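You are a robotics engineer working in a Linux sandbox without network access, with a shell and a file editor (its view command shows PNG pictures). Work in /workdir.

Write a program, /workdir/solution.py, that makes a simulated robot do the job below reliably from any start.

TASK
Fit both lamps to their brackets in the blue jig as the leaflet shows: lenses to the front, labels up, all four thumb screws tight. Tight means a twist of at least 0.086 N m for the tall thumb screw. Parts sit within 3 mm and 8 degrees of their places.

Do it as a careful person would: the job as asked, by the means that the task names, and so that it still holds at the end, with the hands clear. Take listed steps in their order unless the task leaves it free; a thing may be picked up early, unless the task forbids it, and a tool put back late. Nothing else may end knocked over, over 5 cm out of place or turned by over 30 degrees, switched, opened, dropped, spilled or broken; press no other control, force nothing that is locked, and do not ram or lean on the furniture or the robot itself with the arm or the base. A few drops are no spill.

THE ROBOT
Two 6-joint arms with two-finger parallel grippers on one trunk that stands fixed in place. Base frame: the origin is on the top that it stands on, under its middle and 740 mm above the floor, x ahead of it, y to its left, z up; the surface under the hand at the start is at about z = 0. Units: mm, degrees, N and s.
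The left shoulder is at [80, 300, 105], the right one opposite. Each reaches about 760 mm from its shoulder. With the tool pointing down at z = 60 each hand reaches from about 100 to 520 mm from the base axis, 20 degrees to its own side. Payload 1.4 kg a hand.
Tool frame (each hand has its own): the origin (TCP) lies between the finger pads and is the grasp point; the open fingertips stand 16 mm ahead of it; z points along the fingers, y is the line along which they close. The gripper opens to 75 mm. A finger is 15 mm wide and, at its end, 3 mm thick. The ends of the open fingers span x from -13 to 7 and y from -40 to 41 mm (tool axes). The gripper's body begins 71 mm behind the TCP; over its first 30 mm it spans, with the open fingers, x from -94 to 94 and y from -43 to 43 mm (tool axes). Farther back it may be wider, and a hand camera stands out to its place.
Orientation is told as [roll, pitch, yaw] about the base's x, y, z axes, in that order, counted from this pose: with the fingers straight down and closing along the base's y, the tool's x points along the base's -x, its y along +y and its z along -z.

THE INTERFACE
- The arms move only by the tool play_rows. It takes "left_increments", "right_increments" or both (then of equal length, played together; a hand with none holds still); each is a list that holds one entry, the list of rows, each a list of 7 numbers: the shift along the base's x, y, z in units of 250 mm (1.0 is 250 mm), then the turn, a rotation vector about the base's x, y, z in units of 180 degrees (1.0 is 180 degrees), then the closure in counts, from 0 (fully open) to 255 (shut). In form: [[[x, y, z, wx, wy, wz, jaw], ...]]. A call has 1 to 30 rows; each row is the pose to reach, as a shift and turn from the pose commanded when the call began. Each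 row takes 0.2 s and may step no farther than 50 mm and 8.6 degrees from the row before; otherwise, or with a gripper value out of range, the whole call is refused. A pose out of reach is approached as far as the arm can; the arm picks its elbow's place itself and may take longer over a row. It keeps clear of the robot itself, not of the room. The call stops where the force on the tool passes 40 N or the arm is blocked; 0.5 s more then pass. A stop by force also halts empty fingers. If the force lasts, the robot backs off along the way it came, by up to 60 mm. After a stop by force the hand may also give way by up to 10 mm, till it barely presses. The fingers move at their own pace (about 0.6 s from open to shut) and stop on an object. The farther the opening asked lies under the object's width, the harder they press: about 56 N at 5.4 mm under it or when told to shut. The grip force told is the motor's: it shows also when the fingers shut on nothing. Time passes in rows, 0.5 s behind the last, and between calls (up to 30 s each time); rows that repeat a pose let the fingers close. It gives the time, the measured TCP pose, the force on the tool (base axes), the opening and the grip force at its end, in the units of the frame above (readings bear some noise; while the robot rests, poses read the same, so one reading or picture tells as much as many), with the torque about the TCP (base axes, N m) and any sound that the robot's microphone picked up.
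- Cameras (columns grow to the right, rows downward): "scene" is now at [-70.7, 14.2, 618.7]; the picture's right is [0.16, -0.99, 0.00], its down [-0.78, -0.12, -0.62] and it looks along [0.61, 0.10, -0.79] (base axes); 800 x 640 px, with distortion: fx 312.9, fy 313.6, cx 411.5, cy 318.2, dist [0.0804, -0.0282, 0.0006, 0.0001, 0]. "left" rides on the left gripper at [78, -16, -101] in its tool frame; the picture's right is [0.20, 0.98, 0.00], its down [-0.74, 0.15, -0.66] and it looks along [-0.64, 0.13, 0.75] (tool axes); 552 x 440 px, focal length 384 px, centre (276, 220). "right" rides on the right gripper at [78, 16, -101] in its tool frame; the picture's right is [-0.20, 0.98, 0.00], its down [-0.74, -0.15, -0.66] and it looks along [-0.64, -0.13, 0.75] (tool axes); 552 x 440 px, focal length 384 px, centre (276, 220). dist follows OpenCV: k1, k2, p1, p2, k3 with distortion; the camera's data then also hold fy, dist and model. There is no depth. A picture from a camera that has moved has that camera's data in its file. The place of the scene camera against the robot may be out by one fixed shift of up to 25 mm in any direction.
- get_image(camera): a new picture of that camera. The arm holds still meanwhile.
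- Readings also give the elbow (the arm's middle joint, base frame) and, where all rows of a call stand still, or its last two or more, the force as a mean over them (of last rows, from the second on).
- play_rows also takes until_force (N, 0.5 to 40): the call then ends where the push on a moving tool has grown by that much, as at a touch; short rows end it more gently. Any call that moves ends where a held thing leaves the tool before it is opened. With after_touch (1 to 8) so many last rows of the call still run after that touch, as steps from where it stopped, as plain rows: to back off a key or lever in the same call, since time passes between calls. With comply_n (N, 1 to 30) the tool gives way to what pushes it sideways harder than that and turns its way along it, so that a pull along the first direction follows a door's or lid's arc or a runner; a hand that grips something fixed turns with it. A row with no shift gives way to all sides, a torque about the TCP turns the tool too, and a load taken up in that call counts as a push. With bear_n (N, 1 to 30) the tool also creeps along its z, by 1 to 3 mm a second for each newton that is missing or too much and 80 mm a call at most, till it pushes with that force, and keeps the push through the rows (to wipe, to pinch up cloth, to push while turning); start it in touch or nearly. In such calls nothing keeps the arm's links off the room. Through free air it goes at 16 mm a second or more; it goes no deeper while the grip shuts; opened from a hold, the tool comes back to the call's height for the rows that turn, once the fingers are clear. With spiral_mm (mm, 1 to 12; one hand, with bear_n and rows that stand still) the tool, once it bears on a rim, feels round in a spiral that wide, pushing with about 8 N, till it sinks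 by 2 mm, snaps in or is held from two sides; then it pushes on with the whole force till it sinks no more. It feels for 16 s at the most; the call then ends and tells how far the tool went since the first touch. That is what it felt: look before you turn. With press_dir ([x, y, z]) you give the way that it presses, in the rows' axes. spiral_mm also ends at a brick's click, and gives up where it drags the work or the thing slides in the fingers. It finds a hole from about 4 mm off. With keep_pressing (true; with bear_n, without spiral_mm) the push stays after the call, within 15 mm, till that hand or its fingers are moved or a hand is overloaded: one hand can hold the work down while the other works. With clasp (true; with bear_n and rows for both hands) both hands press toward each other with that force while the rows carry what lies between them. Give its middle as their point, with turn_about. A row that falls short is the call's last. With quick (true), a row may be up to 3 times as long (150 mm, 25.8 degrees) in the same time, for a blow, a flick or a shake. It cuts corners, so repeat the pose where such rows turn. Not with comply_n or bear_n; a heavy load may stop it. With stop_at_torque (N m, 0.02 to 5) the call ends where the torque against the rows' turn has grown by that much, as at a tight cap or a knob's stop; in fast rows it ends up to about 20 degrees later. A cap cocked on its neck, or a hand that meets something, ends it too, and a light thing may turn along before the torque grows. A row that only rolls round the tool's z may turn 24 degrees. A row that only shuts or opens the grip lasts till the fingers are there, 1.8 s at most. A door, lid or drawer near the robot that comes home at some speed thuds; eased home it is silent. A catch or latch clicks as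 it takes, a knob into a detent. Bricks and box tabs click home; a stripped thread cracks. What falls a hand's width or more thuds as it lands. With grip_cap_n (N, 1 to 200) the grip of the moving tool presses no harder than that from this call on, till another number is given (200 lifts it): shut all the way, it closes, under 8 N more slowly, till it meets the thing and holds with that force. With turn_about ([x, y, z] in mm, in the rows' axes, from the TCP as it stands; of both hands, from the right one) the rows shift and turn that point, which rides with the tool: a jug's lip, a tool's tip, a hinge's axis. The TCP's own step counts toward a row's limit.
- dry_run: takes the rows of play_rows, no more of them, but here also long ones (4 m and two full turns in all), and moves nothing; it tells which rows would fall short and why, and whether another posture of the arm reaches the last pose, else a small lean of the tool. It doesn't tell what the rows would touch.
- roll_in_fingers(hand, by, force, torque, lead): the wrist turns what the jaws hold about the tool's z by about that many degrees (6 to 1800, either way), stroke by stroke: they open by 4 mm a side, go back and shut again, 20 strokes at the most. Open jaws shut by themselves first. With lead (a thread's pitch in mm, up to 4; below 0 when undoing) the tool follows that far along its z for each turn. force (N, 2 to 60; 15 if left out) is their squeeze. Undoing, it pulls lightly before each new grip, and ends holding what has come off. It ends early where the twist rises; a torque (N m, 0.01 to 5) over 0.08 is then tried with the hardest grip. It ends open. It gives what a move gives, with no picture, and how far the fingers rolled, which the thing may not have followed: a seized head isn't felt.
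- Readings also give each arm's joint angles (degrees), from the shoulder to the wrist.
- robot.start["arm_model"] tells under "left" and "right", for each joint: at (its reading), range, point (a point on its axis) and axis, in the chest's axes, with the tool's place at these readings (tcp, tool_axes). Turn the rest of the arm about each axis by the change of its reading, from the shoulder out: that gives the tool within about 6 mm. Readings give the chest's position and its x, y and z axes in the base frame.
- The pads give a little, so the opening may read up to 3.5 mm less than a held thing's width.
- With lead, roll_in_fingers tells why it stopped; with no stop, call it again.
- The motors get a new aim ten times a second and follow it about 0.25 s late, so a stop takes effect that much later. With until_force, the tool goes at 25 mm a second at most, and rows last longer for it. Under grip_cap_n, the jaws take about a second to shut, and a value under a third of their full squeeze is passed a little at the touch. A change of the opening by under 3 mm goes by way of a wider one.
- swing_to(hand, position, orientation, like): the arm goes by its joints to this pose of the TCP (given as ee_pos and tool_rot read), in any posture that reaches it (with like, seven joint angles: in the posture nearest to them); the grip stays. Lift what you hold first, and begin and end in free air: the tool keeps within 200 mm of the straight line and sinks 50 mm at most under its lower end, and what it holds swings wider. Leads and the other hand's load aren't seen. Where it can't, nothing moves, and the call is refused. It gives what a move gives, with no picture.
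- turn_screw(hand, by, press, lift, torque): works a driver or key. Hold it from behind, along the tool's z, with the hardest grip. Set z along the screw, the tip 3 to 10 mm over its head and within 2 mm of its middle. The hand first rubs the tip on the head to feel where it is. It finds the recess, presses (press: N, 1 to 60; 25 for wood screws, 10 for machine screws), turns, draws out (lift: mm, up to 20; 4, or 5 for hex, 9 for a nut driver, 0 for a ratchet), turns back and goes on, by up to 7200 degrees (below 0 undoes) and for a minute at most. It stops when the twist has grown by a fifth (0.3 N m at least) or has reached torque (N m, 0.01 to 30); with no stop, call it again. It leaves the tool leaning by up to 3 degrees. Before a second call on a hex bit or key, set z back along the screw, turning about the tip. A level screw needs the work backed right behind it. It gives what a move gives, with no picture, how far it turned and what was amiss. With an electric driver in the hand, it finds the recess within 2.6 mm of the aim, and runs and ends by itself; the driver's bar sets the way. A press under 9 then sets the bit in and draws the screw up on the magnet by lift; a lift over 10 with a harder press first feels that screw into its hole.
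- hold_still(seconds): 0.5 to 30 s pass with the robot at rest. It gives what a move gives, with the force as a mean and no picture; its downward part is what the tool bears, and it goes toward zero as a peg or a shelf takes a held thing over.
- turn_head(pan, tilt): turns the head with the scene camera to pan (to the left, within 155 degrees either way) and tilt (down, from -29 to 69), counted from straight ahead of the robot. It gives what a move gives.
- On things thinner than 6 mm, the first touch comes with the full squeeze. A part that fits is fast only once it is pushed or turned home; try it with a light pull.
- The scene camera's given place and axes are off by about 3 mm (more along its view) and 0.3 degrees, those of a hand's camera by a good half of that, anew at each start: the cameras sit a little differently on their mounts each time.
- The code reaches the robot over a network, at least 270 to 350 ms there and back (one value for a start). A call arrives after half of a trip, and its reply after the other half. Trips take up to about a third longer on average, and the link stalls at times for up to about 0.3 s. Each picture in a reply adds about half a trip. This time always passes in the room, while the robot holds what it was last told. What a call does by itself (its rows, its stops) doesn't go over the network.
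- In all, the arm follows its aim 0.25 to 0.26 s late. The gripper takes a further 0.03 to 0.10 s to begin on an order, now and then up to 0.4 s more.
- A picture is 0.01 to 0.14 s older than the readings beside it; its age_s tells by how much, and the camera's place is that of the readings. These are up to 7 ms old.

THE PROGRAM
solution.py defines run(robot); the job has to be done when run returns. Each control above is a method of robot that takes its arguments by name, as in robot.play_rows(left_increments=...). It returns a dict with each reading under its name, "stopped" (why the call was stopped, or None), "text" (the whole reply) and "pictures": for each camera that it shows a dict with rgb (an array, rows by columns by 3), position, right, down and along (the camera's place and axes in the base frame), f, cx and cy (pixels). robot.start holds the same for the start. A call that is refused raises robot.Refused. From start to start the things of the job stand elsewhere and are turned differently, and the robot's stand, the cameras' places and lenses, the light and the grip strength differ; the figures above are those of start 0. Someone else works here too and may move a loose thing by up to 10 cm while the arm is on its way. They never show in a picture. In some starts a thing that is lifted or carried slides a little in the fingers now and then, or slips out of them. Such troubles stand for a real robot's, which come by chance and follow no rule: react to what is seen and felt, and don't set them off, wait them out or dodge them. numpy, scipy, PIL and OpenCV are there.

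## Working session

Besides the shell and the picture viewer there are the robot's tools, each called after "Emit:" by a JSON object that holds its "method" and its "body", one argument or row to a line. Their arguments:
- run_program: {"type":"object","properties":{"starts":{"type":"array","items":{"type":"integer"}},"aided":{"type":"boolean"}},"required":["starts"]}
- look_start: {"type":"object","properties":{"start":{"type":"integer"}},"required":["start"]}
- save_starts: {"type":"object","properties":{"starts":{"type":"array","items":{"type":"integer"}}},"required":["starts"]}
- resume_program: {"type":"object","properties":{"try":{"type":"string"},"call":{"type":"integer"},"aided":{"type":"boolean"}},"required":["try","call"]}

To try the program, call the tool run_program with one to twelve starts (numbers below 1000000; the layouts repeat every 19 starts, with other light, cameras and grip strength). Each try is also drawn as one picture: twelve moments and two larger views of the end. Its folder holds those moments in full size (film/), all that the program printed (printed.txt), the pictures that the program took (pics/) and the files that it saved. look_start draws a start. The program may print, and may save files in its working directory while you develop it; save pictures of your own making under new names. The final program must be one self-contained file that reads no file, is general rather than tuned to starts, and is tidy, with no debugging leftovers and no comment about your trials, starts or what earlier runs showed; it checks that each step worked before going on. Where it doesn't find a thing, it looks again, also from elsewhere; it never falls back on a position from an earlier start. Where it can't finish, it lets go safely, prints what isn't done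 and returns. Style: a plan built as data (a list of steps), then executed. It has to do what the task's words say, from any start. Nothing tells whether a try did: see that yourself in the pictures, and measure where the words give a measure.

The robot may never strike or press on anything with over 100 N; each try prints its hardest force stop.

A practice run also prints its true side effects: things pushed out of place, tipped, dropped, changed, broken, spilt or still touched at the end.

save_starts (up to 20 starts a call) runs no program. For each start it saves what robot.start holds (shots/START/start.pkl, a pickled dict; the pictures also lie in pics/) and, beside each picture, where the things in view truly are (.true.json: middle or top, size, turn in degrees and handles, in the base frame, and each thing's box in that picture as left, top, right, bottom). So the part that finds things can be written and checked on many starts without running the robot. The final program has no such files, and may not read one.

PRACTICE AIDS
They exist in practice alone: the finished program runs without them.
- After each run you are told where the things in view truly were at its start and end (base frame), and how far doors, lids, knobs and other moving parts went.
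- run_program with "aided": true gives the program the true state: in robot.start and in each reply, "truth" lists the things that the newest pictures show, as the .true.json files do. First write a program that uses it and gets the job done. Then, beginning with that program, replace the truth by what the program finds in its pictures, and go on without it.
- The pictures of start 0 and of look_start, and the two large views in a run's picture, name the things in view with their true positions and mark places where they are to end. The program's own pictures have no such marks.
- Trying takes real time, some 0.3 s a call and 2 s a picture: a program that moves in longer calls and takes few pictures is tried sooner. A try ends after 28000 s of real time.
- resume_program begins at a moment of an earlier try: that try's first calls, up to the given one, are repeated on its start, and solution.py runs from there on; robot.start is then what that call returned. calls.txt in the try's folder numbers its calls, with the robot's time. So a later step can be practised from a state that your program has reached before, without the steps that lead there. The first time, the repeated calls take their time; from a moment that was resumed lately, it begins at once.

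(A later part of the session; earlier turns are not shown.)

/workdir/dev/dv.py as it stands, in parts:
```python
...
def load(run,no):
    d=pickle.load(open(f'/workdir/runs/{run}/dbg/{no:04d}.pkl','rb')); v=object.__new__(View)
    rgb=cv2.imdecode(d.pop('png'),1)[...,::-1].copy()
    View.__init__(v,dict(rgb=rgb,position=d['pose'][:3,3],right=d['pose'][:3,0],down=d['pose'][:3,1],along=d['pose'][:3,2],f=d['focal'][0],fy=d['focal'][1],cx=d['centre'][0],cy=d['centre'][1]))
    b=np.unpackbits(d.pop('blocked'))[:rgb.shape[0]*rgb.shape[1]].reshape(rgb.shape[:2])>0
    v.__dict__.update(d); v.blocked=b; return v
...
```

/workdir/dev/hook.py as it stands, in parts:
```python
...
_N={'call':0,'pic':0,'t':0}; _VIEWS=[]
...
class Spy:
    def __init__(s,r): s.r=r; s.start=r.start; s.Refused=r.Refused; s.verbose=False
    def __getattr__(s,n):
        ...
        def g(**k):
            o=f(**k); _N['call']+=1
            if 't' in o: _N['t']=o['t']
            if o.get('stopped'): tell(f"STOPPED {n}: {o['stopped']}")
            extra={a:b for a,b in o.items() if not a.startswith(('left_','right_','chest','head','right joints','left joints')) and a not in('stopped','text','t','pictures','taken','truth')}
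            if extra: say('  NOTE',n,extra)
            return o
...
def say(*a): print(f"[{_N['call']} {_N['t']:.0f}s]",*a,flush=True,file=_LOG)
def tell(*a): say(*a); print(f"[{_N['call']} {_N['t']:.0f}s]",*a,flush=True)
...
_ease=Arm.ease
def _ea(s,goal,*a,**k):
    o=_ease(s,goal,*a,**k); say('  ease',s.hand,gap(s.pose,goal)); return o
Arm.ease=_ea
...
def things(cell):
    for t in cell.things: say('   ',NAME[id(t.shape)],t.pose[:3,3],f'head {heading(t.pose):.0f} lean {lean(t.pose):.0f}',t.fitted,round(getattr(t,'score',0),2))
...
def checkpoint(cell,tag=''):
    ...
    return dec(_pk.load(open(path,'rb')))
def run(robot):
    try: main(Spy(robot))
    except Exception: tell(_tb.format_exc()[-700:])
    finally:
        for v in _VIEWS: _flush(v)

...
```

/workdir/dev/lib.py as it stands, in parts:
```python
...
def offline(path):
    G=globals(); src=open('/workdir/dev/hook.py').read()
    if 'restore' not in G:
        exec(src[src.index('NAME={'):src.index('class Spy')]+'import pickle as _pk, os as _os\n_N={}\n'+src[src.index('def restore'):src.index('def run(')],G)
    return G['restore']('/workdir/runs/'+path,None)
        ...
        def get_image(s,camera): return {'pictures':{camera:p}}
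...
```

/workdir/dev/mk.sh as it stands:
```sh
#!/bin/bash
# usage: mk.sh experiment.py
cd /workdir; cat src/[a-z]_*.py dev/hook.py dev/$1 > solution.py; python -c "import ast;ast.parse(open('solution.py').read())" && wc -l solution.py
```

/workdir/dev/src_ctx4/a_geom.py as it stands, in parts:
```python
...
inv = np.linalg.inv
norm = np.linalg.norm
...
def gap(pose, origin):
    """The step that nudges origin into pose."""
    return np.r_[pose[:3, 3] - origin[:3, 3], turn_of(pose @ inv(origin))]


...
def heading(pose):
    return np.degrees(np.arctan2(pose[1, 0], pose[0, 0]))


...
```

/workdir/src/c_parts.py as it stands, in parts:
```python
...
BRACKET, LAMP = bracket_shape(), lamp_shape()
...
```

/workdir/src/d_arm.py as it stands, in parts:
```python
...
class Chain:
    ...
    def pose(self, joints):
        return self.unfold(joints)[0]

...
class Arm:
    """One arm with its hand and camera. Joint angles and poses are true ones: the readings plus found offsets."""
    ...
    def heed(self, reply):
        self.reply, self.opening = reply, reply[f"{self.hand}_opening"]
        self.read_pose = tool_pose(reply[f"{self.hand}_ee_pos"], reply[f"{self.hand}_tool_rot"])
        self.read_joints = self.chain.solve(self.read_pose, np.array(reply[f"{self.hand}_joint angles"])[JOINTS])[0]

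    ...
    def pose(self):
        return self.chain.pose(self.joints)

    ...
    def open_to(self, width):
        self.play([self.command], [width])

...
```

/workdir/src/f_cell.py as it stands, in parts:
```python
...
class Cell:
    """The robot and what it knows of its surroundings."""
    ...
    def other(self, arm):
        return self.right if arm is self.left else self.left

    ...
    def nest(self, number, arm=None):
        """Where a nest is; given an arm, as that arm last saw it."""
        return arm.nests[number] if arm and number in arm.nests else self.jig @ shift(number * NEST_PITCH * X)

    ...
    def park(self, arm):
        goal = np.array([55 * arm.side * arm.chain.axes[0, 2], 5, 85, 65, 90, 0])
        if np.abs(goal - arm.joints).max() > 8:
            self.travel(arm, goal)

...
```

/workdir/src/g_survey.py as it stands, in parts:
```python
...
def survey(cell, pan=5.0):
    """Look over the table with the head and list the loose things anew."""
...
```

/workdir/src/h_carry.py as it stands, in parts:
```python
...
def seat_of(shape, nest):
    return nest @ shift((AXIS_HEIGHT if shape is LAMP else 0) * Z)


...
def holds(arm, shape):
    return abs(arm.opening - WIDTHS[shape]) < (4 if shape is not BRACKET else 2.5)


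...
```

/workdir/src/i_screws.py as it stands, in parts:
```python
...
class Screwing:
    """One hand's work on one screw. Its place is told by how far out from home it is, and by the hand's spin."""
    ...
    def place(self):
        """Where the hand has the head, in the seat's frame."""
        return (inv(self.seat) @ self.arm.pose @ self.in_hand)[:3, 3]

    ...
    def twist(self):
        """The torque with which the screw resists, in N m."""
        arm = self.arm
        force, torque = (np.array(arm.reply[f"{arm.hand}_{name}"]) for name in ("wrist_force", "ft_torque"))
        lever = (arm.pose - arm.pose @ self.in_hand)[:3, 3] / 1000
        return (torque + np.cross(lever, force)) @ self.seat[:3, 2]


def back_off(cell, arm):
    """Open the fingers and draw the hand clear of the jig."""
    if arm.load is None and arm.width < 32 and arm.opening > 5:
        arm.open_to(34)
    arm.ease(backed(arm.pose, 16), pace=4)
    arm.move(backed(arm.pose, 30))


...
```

```bash
cd /workdir; sed -i "s/    lf=\[t for t in T.*/    T=T['things'] if isinstance(T,dict) else T/" dev/t_reach.py; export OMP_NUM_THREADS=1 OPENBLAS_NUM_THREADS=1; python dev/t_reach.py "range(0,19,2)" > /tmp/r0 2>&1 & python dev/t_reach.py "range(1,19,2)" > /tmp/r1 2>&1; wait; cat /tmp/r0 /tmp/r1
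```

```text
0 jig 27 (250,-267)R (237,-218)LR (225,-170)LR (212,-121)LR meet [170.   0.] l0 -37.5..45.0 l1 -60.0..22.5 r0 -37.5..45.0 r1 -37.5..45.0 2s
2 jig -68 (392,-382)R (367,-339)R (342,-296)R (316,-252)R meet [170.   0.] l0 -37.5..45.0 l1 -45.0..37.5 r0 -37.5..37.5 r1 -15.0..67.5 3s
4 jig 20 (415,-260)R (405,-211)R (394,-162)R (383,-113)LR meet [170.   0.] l0 -37.5..45.0 l1 -60.0..22.5 r0 -37.5..45.0 r1 -30.0..52.5 3s
6 jig 19 (204,-250)LR (190,-202)LR (177,-154)LR (380,-156)R meet [170.   0.] l0 -37.5..45.0 l1 -60.0..22.5 r0 -37.5..45.0 r1 -30.0..52.5 2s
8 jig 23 (233,-244)R (205,-203)LR (177,-162)LR (149,-120)LR meet [170.   0.] l0 -37.5..45.0 l1 -60.0..22.5 r0 -37.5..45.0 r1 -30.0..52.5 3s
10 jig 32 (257,-251)R (274,-204)R (291,-157)LR (394,-139)R meet [170.   0.] l0 -37.5..45.0 l1 -60.0..22.5 r0 -37.5..45.0 r1 -37.5..45.0 3s
12 jig 114 (166,-60)LR (160,-10)LR (155,39)LR (238,20)LR meet [185. 120.] l0 -37.5..22.5 l1 -75.0..7.5 r0 -37.5..45.0 r1 -37.5..45.0 3s
14 jig 84 (373,-267)R (392,-221)R (411,-174)R (318,-34)LR meet [185.   0.] l0 -30.0..30.0 l1 -67.5..15.0 r0 -37.5..45.0 r1 -37.5..45.0 4s
16 jig 30 (128,-132)LR (129,-82)LR (129,-32)LR (129,18)LR meet [200. 120.] l0 -37.5..45.0 l1 -60.0..22.5 r0 -37.5..45.0 r1 -37.5..45.0 2s
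18 jig -42 (257,-359)R (249,-310)R (240,-261)R (231,-211)R meet [170.   0.] l0 -37.5..45.0 l1 -45.0..37.5 r0 -45.0..37.5 r1 -22.5..60.0 3s
1 jig 21 (183,-221)LR (214,-181)LR (244,-141)LR (274,-101)LR meet [170.   0.] l0 -37.5..45.0 l1 -60.0..22.5 r0 -37.5..45.0 r1 -30.0..52.5 2s
3 jig 29 (389,-329)R (370,-283)R (351,-237)R (332,-190)LR meet [170.   0.] l0 -37.5..45.0 l1 -60.0..22.5 r0 -37.5..45.0 r1 -37.5..45.0 3s
5 jig 31 (170,-226)LR (179,-176)LR (188,-127)LR (196,-78)LR meet [170.  40.] l0 -37.5..45.0 l1 -60.0..22.5 r0 -37.5..45.0 r1 -37.5..45.0 2s
7 jig 11 (172,-169)LR (179,-120)LR (186,-70)LR (315,-77)LR meet [170.  60.] l0 -37.5..45.0 l1 -52.5..30.0 r0 -37.5..45.0 r1 -30.0..52.5 2s
9 jig -38 (295,-325)R (281,-277)R (268,-229)R (366,-103)R meet [170.   0.] l0 -37.5..45.0 l1 -45.0..37.5 r0 -45.0..37.5 r1 -22.5..60.0 3s
11 jig 131 (204,-105)LR (178,-62)LR (153,-18)LR (336,-32)LR meet [170. 100.] l0 -37.5..15.0 l1 -75.0..7.5 r0 -37.5..45.0 r1 -37.5..45.0 2s
13 jig 131 (204,-128)LR (178,-86)LR (151,-43)LR (124,-1)LR meet [170. 120.] l0 -37.5..15.0 l1 -75.0..7.5 r0 -37.5..45.0 r1 -37.5..45.0 2s
15 jig 69 (192,-130)LR (174,-83)LR (156,-37)LR (292,-52)LR meet [170.  80.] l0 -30.0..37.5 l1 -67.5..15.0 r0 -37.5..45.0 r1 -37.5..45.0 3s
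17 jig 127 (380,-130)LR (352,-88)LR (324,-47)LR (296,-6)LR meet [170.   0.] l0 -37.5..15.0 l1 -75.0..7.5 r0 -37.5..45.0 r1 -37.5..45.0 2s
```

```bash
cd /workdir; cat > src/j_plan.py <<'E'
# ---------------------------------------------------------------- the plan

FRONT, REAR = 0, 1
ATTEMPTS = 4


def clear_hands(cell):
    for arm in cell.arms.values():
        cell.park(arm)


PLAN = [
    ("find the jig", get_ready, ()),
    ("calibrate the arms on the jig", calibrate, ()),
    ("put a bracket into the rear nest", seat_part, (BRACKET, REAR)),
    ("put a bracket into the front nest", seat_part, (BRACKET, FRONT)),
    ("put a lamp into the rear bracket", seat_part, (LAMP, REAR)),
    ("put a lamp into the front bracket", seat_part, (LAMP, FRONT)),
    ("fit and tighten the rear lamp's left screw", fit_screw, ("left", REAR)),
    ("fit and tighten the front lamp's left screw", fit_screw, ("left", FRONT)),
    ("fit and tighten the rear lamp's right screw", fit_screw, ("right", REAR)),
    ("fit and tighten the front lamp's right screw", fit_screw, ("right", FRONT)),
    ("take the hands away", clear_hands, ()),
]


def regroup(cell):
    """After a mishap, draw the hands back and look over the table anew."""
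    for arm in cell.arms.values():
        if arm.load and not holds(arm, arm.load.shape):
            arm.load = None
        if arm.pose[2, 3] < 160:
            back_off(cell, arm)
        if not arm.load:
            arm.open_to(75)
    if cell.jig is not None:
        survey(cell)


def carry_out(cell, title, step, arguments):
    """Attempt one step of the plan until it works; tells whether it did."""
    for attempt in range(ATTEMPTS):
        try:
            if attempt:
                regroup(cell)
            step(cell, *arguments)
            return True
        except (Trouble, cell.robot.Refused) as trouble:
            print(f"Could not {title}: {trouble}.")
    return False


def run(robot):
    cell = Cell(robot)
    for number, entry in enumerate(PLAN):
        if not carry_out(cell, *entry):
            print("Not done: " + "; ".join(title for title, _, _ in PLAN[number:]) + ".")
            return
    print("Both lamps are fitted and all four screws are tight.")
E
python - <<'E'
f='/workdir/dev/hook.py'; s=open(f).read()
s=s.replace("def _ea(s,goal,*a,**k):\n    o=_ease(s,goal,*a,**k); say('  ease',s.hand,gap(s.pose,goal)); return o","def _ea(s,*g,**k):\n    o=_ease(s,*g,**k); say('  ease',s.hand,gap(s.pose,g[-1]),k.get('push','')); return o")
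s=s.replace("def run(robot):\n    try: main","_run=run\ndef run(robot):\n    try: main")
s=s.replace("    def __init__(s,r): s.r=r;","    def __init__(s,r): _N['robot']=s; s.r=r;")
s=s.replace("            if 't' in o: _N['t']=o['t']\n","            if 't' in o: _N['t']=o['t']\n            if o.get('pictures') and o.get('truth'): _N['truth']=o['truth']\n")
s+='''
_AIDED=[None]
def near_truth(cam,at,r=75,names=('screw','bracket','lamp')):
    "aided only: the true things near a point"
    robot=_N['robot']
    if 'truth' not in robot.start and not _AIDED[0]: return ''
    T=robot.get_image(camera=cam).get('truth') or []
    return [(t['name'].split()[-1],[int(c) for c in t['centre']],t['yaw'],t['tilt']) for t in T if t['name'].split()[-1] in names and norm(np.array(t['centre'][:2])-at[:2])<r]
def _wrap(name,after):
    G=globals(); f=G[name]
    def g(*a,**k):
        say('>',name)
        o=f(*a,**k); after(o,*a,**k); return o
    G[name]=g
_wrap('lower_into',lambda o,cell,arm,n:say('LOWERED',o,gap(arm.pose@arm.load.pose,seat_of(arm.load.shape,cell.nest(n,arm))),near_truth(arm.hand,cell.nest(n)[:3,3])))
_wrap('take',lambda o,cell,arm,th,g:say('TAKEN',gap(th.pose,inv(g)),arm.opening))
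_wrap('pick_screw',lambda o,cell,arm,th:say('PICKED',th.pose[:3,3],arm.opening,arm.reply[arm.hand+'_gripper_force'],(arm.pose@th.pose)[:3,3],near_truth(arm.hand,arm.pose[:3,3],25)))
_wrap('stand_screw',lambda o,cell,arm:say('STOOD',cell.things[-1].pose[:3,3],near_truth(arm.hand,arm.pose[:3,3],40)))
_wrap('hold_lamp',lambda o,cell,arm,n:say('HELD',arm.pose[:3,3]-cell.nest(n)[:3,3],arm.reply[arm.hand+'_wrist_force']))
_wrap('survey',lambda o,cell,*a:things(cell))
_fd=Arm.feel_down
def _fdn(s,goal,tip):
    o=_fd(s,goal,tip); say('  FELT',(o-goal)[2,3].round(1)); return o
Arm.feel_down=_fdn
_stt=Screwing.start_thread
def _sth(s,aside):
    o=_stt(s,aside); say('THREAD',o,aside,s.place(),near_truth(s.arm.hand,s.cell.nest(s.number)[:3,3])); return o
Screwing.start_thread=_sth
_sk=Screwing.stroke
def _stk(s,out,grip,gauge):
    try: _sk(s,out,grip,gauge)
    finally:
        h=s.cell.other(s.arm); h.heed(s.arm.reply)
        say('STROKE',f'out {out:.1f}',s.place(),f'spin {heading(inv(s.seat)@s.arm.pose@s.in_hand):.0f}',f'twist {s.twist():.3f}' if gauge else '',s.arm.opening,s.arm.reply[s.arm.hand+'_gripper_force'],'helper',h.pose[:3,3]-s.cell.nest(s.number)[:3,3],near_truth(s.arm.hand,s.cell.nest(s.number)[:3,3]) if gauge or _N['call']%4==0 else '')
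Screwing.stroke=_stk
_print=print
def play_plan(cell,first=0,last=99):
    for k,entry in enumerate(PLAN):
        if first<=k<=last:
            say('=====',k,entry[0]); 
            if not carry_out(cell,*entry): tell('GAVE UP',k); return
            checkpoint(cell,f'after step {k}')
    tell('DONE')
def print(*a,**k):
    if 'file' not in k and not k: say('PRINT',*a)
    _print(*a,**k)
'''
open(f,'w').write(s)
E
cat > dev/full.py <<'E'
def main(robot):
    cell=Cell(robot); play_plan(cell)
E
cat > dev/half.py <<'E'
def main(robot):
    cell=Cell(robot); play_plan(cell,0,6)
E
dev/mk.sh half.py
```

```text
1612 solution.py
```

Emit:
{"method": "run_program", "body": {
  "starts": [2,0,11,9],
  "aided": true
}}

```text
start 2: the program ran to its end; ended at 591 s after 248 calls; force stops 0; side effects: none; picture: runs/025_start2/film.png
truly, at the start (base frame, mm): steel lamp bracket middle [198.0, -2.0, 28.0], turned -76.0 degrees; taped spot lamp middle [375.0, 105.0, 33.0], turned -104.0 degrees; steel lamp bracket middle [171.0, 203.0, 28.0], turned -35.0 degrees; taped spot lamp middle [417.0, 205.0, 33.0], turned -132.0 degrees; tall thumb screw middle [392.0, -382.0, 17.0], turned -60.0 degrees; tall thumb screw middle [367.0, -339.0, 17.0], turned -60.0 degrees; tall thumb screw middle [342.0, -296.0, 17.0], turned -60.0 degrees; tall thumb screw middle [316.0, -252.0, 17.0], turned -60.0 degrees; screw holder middle [354.0, -317.0, 8.0], turned -60.0 degrees; leaflet middle [597.0, -113.0, 133.0], turned -92.0 degrees
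truly, at the end (base frame, mm): steel lamp bracket middle [435.0, -80.0, 90.0], turned -90.0 degrees; taped spot lamp middle [441.0, -80.0, 108.0], turned -90.0 degrees; steel lamp bracket middle [299.0, -80.0, 90.0], turned 90.0 degrees; taped spot lamp middle [305.0, -80.0, 108.0], turned -90.0 degrees; tall thumb screw middle [367.0, -339.0, 17.0], turned -60.0 degrees; tall thumb screw middle [342.0, -296.0, 17.0], turned -60.0 degrees; tall thumb screw middle [316.0, -252.0, 17.0], turned -60.0 degrees; screw holder middle [354.0, -317.0, 8.0], turned -60.0 degrees; white tray middle [57.0, 645.0, 13.0], turned -90.0 degrees; leaflet middle [597.0, -113.0, 133.0], turned -92.0 degrees
Could not fit and tighten the rear lamp's left screw: the screw does not stay in one place.
Could not fit and tighten the rear lamp's left screw: the screw does not stay in one place.
Could not fit and tighten the rear lamp's left screw: the screw does not stay in one place.
Could not fit and tighten the rear lamp's left screw: the screw does not stay in one place.
[248 590s] GAVE UP 6

start 0: the program ran to its end; ended at 769 s after 262 calls; force stops 0; side effects: none; picture: runs/025_start0/film.png
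truly, at the start (base frame, mm): steel lamp bracket middle [269.0, 204.0, 28.0], turned 89.0 degrees; taped spot lamp middle [413.0, 151.0, 33.0], turned -68.0 degrees; steel lamp bracket middle [202.0, 192.0, 28.0], turned -62.0 degrees; taped spot lamp middle [409.0, 263.0, 33.0], turned -115.0 degrees; tall thumb screw middle [250.0, -267.0, 17.0], turned -76.0 degrees; tall thumb screw middle [237.0, -218.0, 17.0], turned -76.0 degrees; tall thumb screw middle [225.0, -170.0, 17.0], turned -76.0 degrees; tall thumb screw middle [212.0, -121.0, 17.0], turned -76.0 degrees; screw holder middle [231.0, -194.0, 8.0], turned -76.0 degrees; leaflet middle [611.0, 16.0, 133.0], turned -92.0 degrees
truly, at the end (base frame, mm): steel lamp bracket middle [434.0, 20.0, 91.0], turned 90.0 degrees; taped spot lamp middle [432.0, 21.0, 101.0], turned -90.0 degrees; steel lamp bracket middle [299.0, 20.0, 90.0], turned -90.0 degrees; taped spot lamp middle [305.0, 20.0, 108.0], turned -90.0 degrees; tall thumb screw middle [250.0, -267.0, 17.0], turned -76.0 degrees; tall thumb screw middle [237.0, -218.0, 17.0], turned -76.0 degrees; tall thumb screw middle [225.0, -170.0, 17.0], turned -76.0 degrees; tall thumb screw middle [433.0, 59.0, 107.0], turned 0.0 degrees; leaflet middle [611.0, 16.0, 133.0], turned -92.0 degrees; screw holder middle [231.0, -194.0, 8.0], turned -76.0 degrees
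[262 769s] DONE

start 11: the program ran to its end; ended at 635 s after 273 calls; force stops 1, the hardest at 40 N; side effects: none; picture: runs/025_start11/film.png
truly, at the start (base frame, mm): steel lamp bracket middle [175.0, 233.0, 28.0], turned -64.0 degrees; taped spot lamp middle [387.0, 261.0, 33.0], turned -95.0 degrees; steel lamp bracket middle [204.0, 377.0, 28.0], turned -66.0 degrees; taped spot lamp middle [464.0, 387.0, 33.0], turned -55.0 degrees; tall thumb screw middle [204.0, -105.0, 17.0], turned -59.0 degrees; tall thumb screw middle [178.0, -62.0, 17.0], turned -59.0 degrees; tall thumb screw middle [153.0, -18.0, 17.0], turned -59.0 degrees; tall thumb screw middle [336.0, -32.0, 9.0], turned 169.0 degrees; leaflet middle [625.0, 191.0, 133.0], turned -92.0 degrees; screw holder middle [166.0, -40.0, 8.0], turned -59.0 degrees
truly, at the end (base frame, mm): steel lamp bracket middle [435.0, 120.0, 90.0], turned -90.0 degrees; taped spot lamp middle [441.0, 119.0, 108.0], turned -90.0 degrees; steel lamp bracket middle [299.0, 120.0, 90.0], turned -90.0 degrees; taped spot lamp middle [305.0, 120.0, 108.0], turned -90.0 degrees; tall thumb screw middle [204.0, -105.0, 17.0], turned -59.0 degrees; tall thumb screw middle [178.0, -62.0, 17.0], turned -59.0 degrees; tall thumb screw middle [153.0, -18.0, 17.0], turned -59.0 degrees; tall thumb screw middle [328.0, -111.0, 9.0], turned 82.0 degrees; screw holder middle [166.0, -40.0, 8.0], turned -59.0 degrees; scrap tray middle [357.0, -665.0, 18.0], turned -87.0 degrees; round reflector middle [277.0, -820.0, 9.0], turned -90.0 degrees; frosted lens middle [367.0, -820.0, 7.0], turned -90.0 degrees; leaflet middle [625.0, 191.0, 133.0], turned -92.0 degrees
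Could not put a bracket into the front nest: the left hand did not get to where it was sent.
Could not put a bracket into the front nest: the left hand did not get to where it was sent.
[82 192s] STOPPED play_rows: stopped in row 5 (left hand): the force on the tool passed its limit at 40 N (the readings are from after the stop); the commanded pose is now the measured one
Could not put a bracket into the front nest: the left hand was stopped: stopped in row 5 (left hand): the force on the tool passed its limit at 40 N (the readings are from after the stop); the commanded pose is now the measured one.
Could not fit and tighten the rear lamp's left screw: the screw is not where it was seen.
Could not fit and tighten the rear lamp's left screw: the screw does not stay in one place.
Could not fit and tighten the rear lamp's left screw: the screw does not stay in one place.
Could not fit and tighten the rear lamp's left screw: the screw does not stay in one place.
[273 634s] GAVE UP 6

start 9: the program ran to its end; ended at 573 s after 225 calls; force stops 0; side effects: none; picture: runs/025_start9/film.png
truly, at the start (base frame, mm): steel lamp bracket middle [199.0, 107.0, 28.0], turned -122.0 degrees; taped spot lamp middle [286.0, 134.0, 33.0], turned -101.0 degrees; steel lamp bracket middle [310.0, 244.0, 28.0], turned 32.0 degrees; taped spot lamp middle [394.0, 155.0, 33.0], turned -98.0 degrees; tall thumb screw middle [295.0, -325.0, 17.0], turned -75.0 degrees; tall thumb screw middle [281.0, -277.0, 17.0], turned -75.0 degrees; tall thumb screw middle [268.0, -229.0, 17.0], turned -75.0 degrees; tall thumb screw middle [366.0, -103.0, 9.0], turned 0.0 degrees; screw holder middle [275.0, -253.0, 8.0], turned -75.0 degrees; leaflet middle [561.0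, 58.0, 133.0], turned -88.0 degrees
truly, at the end (base frame, mm): steel lamp bracket middle [385.0, -30.0, 90.0], turned -90.0 degrees; taped spot lamp middle [391.0, -29.0, 108.0], turned -90.0 degrees; steel lamp bracket middle [249.0, -30.0, 90.0], turned 90.0 degrees; taped spot lamp middle [255.0, -30.0, 108.0], turned 90.0 degrees; tall thumb screw middle [295.0, -325.0, 17.0], turned -75.0 degrees; tall thumb screw middle [281.0, -277.0, 17.0], turned -75.0 degrees; tall thumb screw middle [268.0, -229.0, 17.0], turned -75.0 degrees; tall thumb screw middle [366.0, -103.0, 9.0], turned 0.0 degrees; screw holder middle [275.0, -253.0, 8.0], turned -75.0 degrees; leaflet middle [561.0, 58.0, 133.0], turned -89.0 degrees
Could not put a bracket into the front nest: the part does not go into its nest.
[162 410s] STOPPED play_rows: stopped in row 8 (left hand): the held thing left the tool; the commanded pose is now the measured one
Could not put a lamp into the front bracket: the left hand was stopped: stopped in row 8 (left hand): the held thing left the tool; the commanded pose is now the measured one.
Could not fit and tighten the rear lamp's left screw: the screw is not where it was seen.
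Could not fit and tighten the rear lamp's left screw: the screw is not where it was seen.
Could not fit and tighten the rear lamp's left screw: the screw is not where it was seen.
Could not fit and tighten the rear lamp's left screw: the screw is not where it was seen.
[225 572s] GAVE UP 6
```

```bash
cd /workdir; L=runs/025_start0/log.txt; awk '/===== 4/{p=1} p' $L | grep -v "  play" | cut -c1-250 | grep -v "^.*STROKE" | head -70; grep STROKE $L | cut -c1-260
```

```text
[102 249s] ===== 4 put a lamp into the rear bracket
[104 253s]   sight LAMP share 0.90 n 268 at [400.74 152.17  35.17] moved [ 0.34  0.63  1.87  0.47 -1.14  2.95]
[105 258s]   settle left 1 calls [-0.57  0.21 -0.44 -0.14  0.05 -0.11] bias [ 0.01 -0.17 -0.14 -0.1   0.06  0.03]
[106 258s]   sight LAMP share 0.90 n 304 at [400.2  151.17  34.55] moved [-0.54 -1.   -0.62 -0.04 -0.17 -0.49]
[106 258s] > take
[107 262s]   settle left 1 calls [-0.21 -0.21 -0.25 -0.07 -0.06 -0.07] bias [-0.01 -0.13 -0.21 -0.03  0.08  0.05]
[108 268s]   ease left [-0.44  0.57 -1.49  0.02  0.2  -0.06] 
[111 272s]   sight LAMP share 0.87 n 304 at [399.45 153.23  75.72] moved [ 0.81  0.23 -0.79  0.31  0.09  0.39]
[111 272s] TAKEN [-1.33 -0.1  -0.16 -0.46 -0.03 -0.21] 71.2
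[111 272s] > lower_into
[113 276s]   sight LAMP share 0.88 n 311 at [432.19  25.01 164.95] moved [-0.15 -0.    0.23  0.06 -0.24 -0.05]
[114 281s]   settle left 1 calls [-0.37  0.23 -1.35 -0.03  0.2   0.05] bias [ 0.01 -0.08 -0.42  0.07  0.13  0.03]
[115 281s]   sight LAMP share 0.78 n 263 at [430.88  23.3  145.85] moved [ 0.01  0.02  0.05  0.04 -0.08  0.07]
[115 281s]   sight LAMP share 0.78 n 263 at [430.9   23.3  145.85] moved [-1.62  0.06  3.7   0.06 -0.1   0.09]
[115 281s]   sight LAMP share 0.78 n 263 at [430.93  23.31 145.83] moved [-3.64  0.1   8.23  0.06 -0.11  0.11]
[115 281s]   sight LAMP share 0.78 n 262 at [430.87  23.29 145.86] moved [ 2.32  0.05  2.16  0.08 -9.09  0.15]
[115 281s]   sight LAMP share 0.78 n 262 at [430.89  23.3  145.85] moved [-3.87  0.01  1.12  0.    8.89 -0.02]
[115 281s]   sight NEST share 0.83 n 15 at [429.62  21.68  63.06] moved [ 0.6  -0.86  1.22 -0.11 -0.02  0.05]
[118 292s]   settle left 3 calls [-1.31  0.27 -1.61  0.1   0.13 -0.04] bias [ 0.02 -0.08 -0.54  0.16  0.12 -0.03]
[120 303s]   ease left [ 0.15  0.52  3.05 -0.06 -0.37 -0.23] [-0. -0. -4.]
[122 307s] LOWERED True [ 0.16  0.12  4.07 -0.33 -0.59 -0.15] [('bracket', [435, 20, 90], 90.0, 0), ('lamp', [442, 20, 110], -90.0, 92)]
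[124 313s]   ease left [ 0.01 -0.26 -2.1   0.18  0.17 -0.12] 
[128 317s]   sight NEST share 0.97 n 89 at [430.22  21.95  62.62] moved [ 1.19 -0.59  0.79 -0.09  0.3  -0.11]
[128 317s]   sight LAMP share 0.81 n 183 at [428.34  21.79 110.2 ] moved [-2.12 -0.22  1.58 -0.32 -1.21 -1.12]
[128 317s] checkpoint after step 4
[128 317s] ===== 5 put a lamp into the front bracket
[130 322s]   sight LAMP share 0.91 n 266 at [395.02 269.6   32.95] moved [ 0.68 -0.08 -0.35  0.06 -0.68 -4.  ]
[131 327s]   settle left 1 calls [ 0.06  0.38  1.05  0.03 -0.02 -0.11] bias [ 0.04 -0.07 -0.46  0.06  0.13  0.03]
[132 327s]   sight LAMP share 0.91 n 321 at [394.74 269.19  33.05] moved [-0.28 -0.42  0.1  -0.18  0.07 -0.65]
[132 327s] > take
[134 335s]   settle left 2 calls [-0.3   0.25 -0.15  0.14  0.06  0.02] bias [ 0.05 -0.13 -0.25 -0.07  0.08  0.01]
[135 340s]   ease left [ 4.08  2.92  4.6   0.87 -1.14  0.17] 
[138 344s]   sight LAMP share 0.87 n 316 at [398.64 269.5   80.57] moved [ 3.37 -3.51  1.55 -3.27  8.59  0.15]
[138 344s] TAKEN [-0.77 -1.75  3.28  6.29  6.45 -1.83] 69.5
[138 344s] > lower_into
[140 350s]   sight LAMP share 0.82 n 272 at [293.97  16.36 163.59] moved [-0.04 -0.01  0.   -0.3   0.03 -0.09]
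[141 354s]   settle left 1 calls [ 0.13  0.2   1.46 -0.75 -0.33 -0.26] bias [ 0.09 -0.07 -0.2  -0.08  0.14  0.07]
[142 354s]   sight LAMP share 0.74 n 227 at [293.96  20.33 149.73] moved [-0.55 -0.17  0.18 -0.07  0.31 -0.39]
[142 354s]   sight LAMP share 0.73 n 227 at [293.94  20.33 149.73] moved [-2.04 -0.58  3.87 -0.05  0.33 -0.39]
[142 354s]   sight LAMP share 0.74 n 228 at [293.98  20.34 149.71] moved [-3.85 -1.07  8.48 -0.07  0.32 -0.38]
[142 354s]   sight LAMP share 0.74 n 228 at [293.87  20.31 149.78] moved [ 2.24 -0.43  2.7  -0.09 -8.61 -1.38]
[142 354s]   sight LAMP share 0.74 n 228 at [293.96  20.33 149.74] moved [-4.76 -0.29  0.85 -0.15  9.24  0.53]
[142 354s]   sight NEST share 0.83 n 14 at [294.07  21.73  62.58] moved [ 0.75 -0.02  0.74 -0.05 -0.    0.08]
[144 362s]   settle left 2 calls [ 0.24 -0.75  0.43 -0.26 -0.05 -0.16] bias [ 0.03 -0.07 -0.1   0.02  0.21  0.12]
[146 374s]   ease left [-0.32  0.77  2.89 -0.35 -0.47 -0.02] [-0. -0. -4.]
[148 377s] LOWERED True [ 0.26  1.15  2.22 -0.25 -0.68  0.21] [('bracket', [299, 20, 90], -90.0, 0), ('lamp', [306, 20, 108], -90.0, 91)]
[150 383s]   ease left [ 0.02  0.52 -2.39  0.45  0.04 -0.04] 
[154 387s]   sight NEST share 0.96 n 93 at [293.65  20.56  62.7 ] moved [ 0.32 -1.19  0.87 -0.39  0.35 -0.28]
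[154 387s]   sight LAMP share 0.80 n 169 at [292.22  20.49 110.58] moved [-1.71 -0.38  1.88  0.25 -2.02  1.32]
[154 387s] checkpoint after step 5
[154 387s] ===== 6 fit and tighten the rear lamp's left screw
[154 387s] > pick_screw
[157 397s]   sight SCREW share 0.96 n 31 at [ 206.03 -120.3    20.45] moved [-0.15 -0.29 -0.05 -0.03  0.01 -0.  ]
[160 406s]   settle left 2 calls [-0.24  1.74 -3.92  0.51 -0.28 -0.  ] bias [-0.05 -0.26 -0.5   0.11 -0.06  0.02]
[161 406s]   sight SCREW share 0.98 n 59 at [ 204.96 -120.68   20.41] moved [-1.07 -0.38 -0.04 -0.05  0.01 -0.  ]
[162 410s]   ease left [ 0.59 -2.07 10.65 -0.87 -0.3  -0.09] 
[162 410s]   FELT 5.7
[164 415s]   settle left 2 calls [-0.08 -0.66 -0.12 -0.08 -0.15 -0.07] bias [-0.11 -0.38 -0.32  0.08 -0.21  0.02]
[166 420s]   ease left [-0.17  1.28 -3.54  0.59  0.18  0.13] 
[168 421s]   sight SCREW share 0.67 n 20 at [ 204.76 -120.15   58.  ] moved [ 0.52  0.02 -0.    0.    0.   -0.  ]
[169 421s] PICKED [-4.3   0.12 12.43] 19.5 55.9 [ 204.44 -119.82   58.17] [('screw', [212, -121, 48], -76.0, 1)]
[171 431s] > hold_lamp
[175 446s]   settle right 2 calls [ 0.68  0.31  1.43  0.17 -0.17 -0.01] bias [ 0.03 -0.25 -0.2  -0.03 -0.07 -0.01]
[176 452s]   ease right [ 0.02 -0.21 -1.12 -0.34  0.05  0.02] [ -0.  -0. -12.]
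[176 452s] HELD [ -5.94 -15.29  89.3 ] [0.4, 0.1, 11.3]
[177 456s]   settle left 1 calls [ 0.02  0.62  0.87 -0.11 -0.07  0.09] bias [-0.07 -0.32 -0.36  0.11 -0.17 -0.  ]
[178 456s]   sight NEST share 0.86 n 111 at [427.45  20.94  61.63] moved [-1.57 -1.6  -0.2  -0.7   0.25 -0.78]
[180 464s]   settle left 2 calls [-0.21 -0.04  0.36 -0.08  0.16 -0.03] bias [-0.02 -0.29 -0.24  0.02 -0.08 -0.1 ]
[181 470s]   ease left [-0.44  2.55  1.38  0.04  0.12  0.23] 
[182 474s]   ease left [-0.21  2.45  1.89  0.03  0.15  0.22] 
[194 516s] STROKE out 3.0 [ 1.51 -0.14  1.63] spin -52  19.6 20.8 helper [ -6.64 -15.69  89.41] 
[195 523s] STROKE out 2.8 [ 1.33 -0.31  1.2 ] spin -52  19.6 19.9 helper [ -6.74 -15.79  89.41] 
[197 531s] STROKE out 2.7 [0.26 0.97 1.81] spin -52  19.6 23.6 helper [ -7.04 -15.49  89.72] [('bracket', [434, 21, 93], 89.0, 3), ('lamp', [440, 22, 109], -89.0, 89), ('screw', [433, 63, 108], -179.0, 90)]
[198 538s] STROKE out 2.5 [ 3.65 -3.22 -0.45] spin -52  19.4 22.4 helper [ -7.54 -15.89  89.74] 
[199 545s] STROKE out 2.4 [0.69 0.41 1.75] spin -52  19.6 24.0 helper [ -7.54 -15.79  89.74] 
[201 551s] STROKE out 2.2 [0.67 0.12 1.27] spin -52  19.6 23.4 helper [ -7.64 -15.59  89.94] [('bracket', [435, 21, 92], 89.0, 2), ('lamp', [441, 22, 108], -89.0, 89), ('screw', [434, 63, 108], 1.0, 90)]
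[202 559s] STROKE out 2.0 [ 1.58 -0.35  0.6 ] spin -52  19.6 20.4 helper [ -7.54 -15.7   89.63] 
[203 566s] STROKE out 1.9 [ 1.52 -0.44  0.38] spin -52  19.5 24.8 helper [ -7.44 -15.79  89.73] 
[205 573s] STROKE out 1.7 [ 1.44 -0.31  0.38] spin -52  19.6 20.6 helper [ -7.44 -15.79  89.63] [('bracket', [435, 21, 91], 90.0, 1), ('lamp', [441, 21, 108], -90.0, 90), ('screw', [435, 62, 108], -180.0, 90)]
[206 580s] STROKE out 1.6 [ 1.41 -0.73  0.08] spin -52  19.6 21.2 helper [ -7.34 -15.89  89.63] 
[207 587s] STROKE out 1.4 [ 1.06 -0.65 -0.07] spin -52  19.5 24.2 helper [ -7.34 -15.89  89.64] 
[209 593s] STROKE out 1.2 [ 3.08 -2.83 -0.5 ] spin -52  19.4 23.7 helper [ -7.34 -15.89  89.64] [('bracket', [435, 20, 91], 90.0, 1), ('lamp', [441, 21, 108], -90.0, 90), ('screw', [435, 61, 108], 0.0, 90)]
[210 601s] STROKE out 1.1 [ 1.26 -0.43  0.24] spin -52  19.5 24.6 helper [ -7.44 -15.89  89.63] 
[211 608s] STROKE out 0.9 [ 1.81 -0.91  0.1 ] spin -52  19.6 19.9 helper [ -7.45 -15.99  89.64] 
[213 614s] STROKE out 0.8 [ 1.7  -0.59  0.11] spin -52  19.5 24.7 helper [ -7.45 -15.99  89.64] [('bracket', [435, 21, 91], 90.0, 1), ('lamp', [441, 21, 108], -90.0, 90), ('screw', [435, 61, 108], 180.0, 90)]
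[216 624s] STROKE out 0.6 [ 1.93 -0.02 -0.86] spin -52 twist 0.019 19.2 56.1 helper [ -8.34 -15.8   89.34] [('bracket', [435, 20, 91], 90.0, 1), ('lamp', [441, 21, 108], -90.0, 90), ('screw', [435, 60, 108], 2.0, 90)]
[219 634s] STROKE out 0.5 [1.79 0.77 1.24] spin -53 twist -0.002 19.2 55.8 helper [ -8.35 -15.9   89.36] [('bracket', [435, 20, 91], 90.0, 0), ('lamp', [441, 21, 108], -90.0, 90), ('screw', [435, 60, 108], 0.0, 90)]
[222 644s] STROKE out 0.5 [ 2.53 -0.33  0.33] spin -53 twist -0.041 19.2 56.2 helper [ -8.65 -16.01  89.36] [('bracket', [436, 20, 91], 90.0, 0), ('lamp', [441, 21, 108], -90.0, 90), ('screw', [435, 60, 108], 0.0, 90)]
[225 654s] STROKE out 0.5 [ 2.36 -0.52  0.11] spin -53 twist -0.072 19.4 56.2 helper [ -8.75 -16.01  89.36] [('bracket', [436, 20, 91], 90.0, 1), ('lamp', [441, 21, 108], -90.0, 90), ('screw', [435, 60, 108], -180.0, 90)]
[228 665s] STROKE out 0.5 [2.31 0.19 0.26] spin -53 twist -0.051 19.5 55.8 helper [-10.25 -16.42  89.6 ] [('bracket', [436, 20, 91], 90.0, 1), ('lamp', [441, 20, 108], -90.0, 90), ('screw', [435, 59, 108], 180.0, 90)]
[231 675s] STROKE out 0.5 [ 4.32 -2.73 -0.9 ] spin -53 twist 0.015 19.1 56.1 helper [-10.25 -16.31  89.7 ] [('bracket', [435, 20, 90], 91.0, 0), ('lamp', [441, 20, 108], -89.0, 90), ('screw', [435, 59, 109], 180.0, 90)]
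[234 685s] STROKE out 0.5 [1.59 0.71 1.09] spin -53 twist -0.061 19.4 56.0 helper [ -9.05 -16.61  89.58] [('bracket', [435, 20, 91], 90.0, 0), ('lamp', [441, 21, 108], -90.0, 90), ('screw', [435, 59, 108], 0.0, 90)]
[237 694s] STROKE out 0.5 [1.57 1.06 1.45] spin -53 twist -0.024 19.2 56.2 helper [ -9.25 -16.51  89.58] [('bracket', [435, 20, 91], 90.0, 0), ('lamp', [441, 21, 108], -90.0, 90), ('screw', [435, 59, 108], 0.0, 90)]
[240 704s] STROKE out 0.5 [1.82 0.44 0.8 ] spin -53 twist -0.035 19.2 56.3 helper [ -8.65 -16.51  89.56] [('bracket', [436, 20, 91], 90.0, 0), ('lamp', [441, 21, 108], -90.0, 90), ('screw', [435, 59, 108], -179.0, 90)]
[243 714s] STROKE out 0.5 [ 0.71 -1.57  0.27] spin -53 twist 0.005 19.2 55.8 helper [-36.53 -27.63  66.88] [('bracket', [434, 20, 91], 91.0, 2), ('lamp', [438, 20, 110], -89.0, 53), ('screw', [432, 58, 108], -178.0, 89)]
[246 724s] STROKE out 0.5 [1.79 2.62 1.78] spin -53 twist 0.067 19.2 55.9 helper [-40.15 -40.32  41.22] [('bracket', [435, 20, 92], 91.0, 1), ('lamp', [435, 20, 115], -89.0, 8), ('screw', [435, 59, 109], -179.0, 90)]
[249 735s] STROKE out 0.5 [1.55 2.7  2.29] spin -53 twist -0.087 19.5 55.9 helper [-30.91 -44.55  39.37] [('bracket', [435, 22, 93], 90.0, 2), ('lamp', [430, 23, 111], -90.0, 91), ('screw', [435, 61, 110], -4.0, 92)]
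[252 745s] STROKE out 0.5 [ -0.69 -13.17  -0.98] spin -50 twist 0.328 19.2 56.1 helper [-42.56 -49.55  37.64] [('bracket', [423, 19, 97], 86.0, 28), ('lamp', [410, 21, 108], -95.0, 151), ('screw', [416, 59, 111], -4.0, 94)]
[255 755s] STROKE out 0.5 [ 4.33 -4.1  -0.15] spin -52 twist 0.179 19.2 56.0 helper [-29.34 -47.31  38.29] [('bracket', [430, 20, 95], 89.0, 11), ('lamp', [428, 21, 108], -92.0, 172), ('screw', [428, 59, 113], -1.0, 92)]
```

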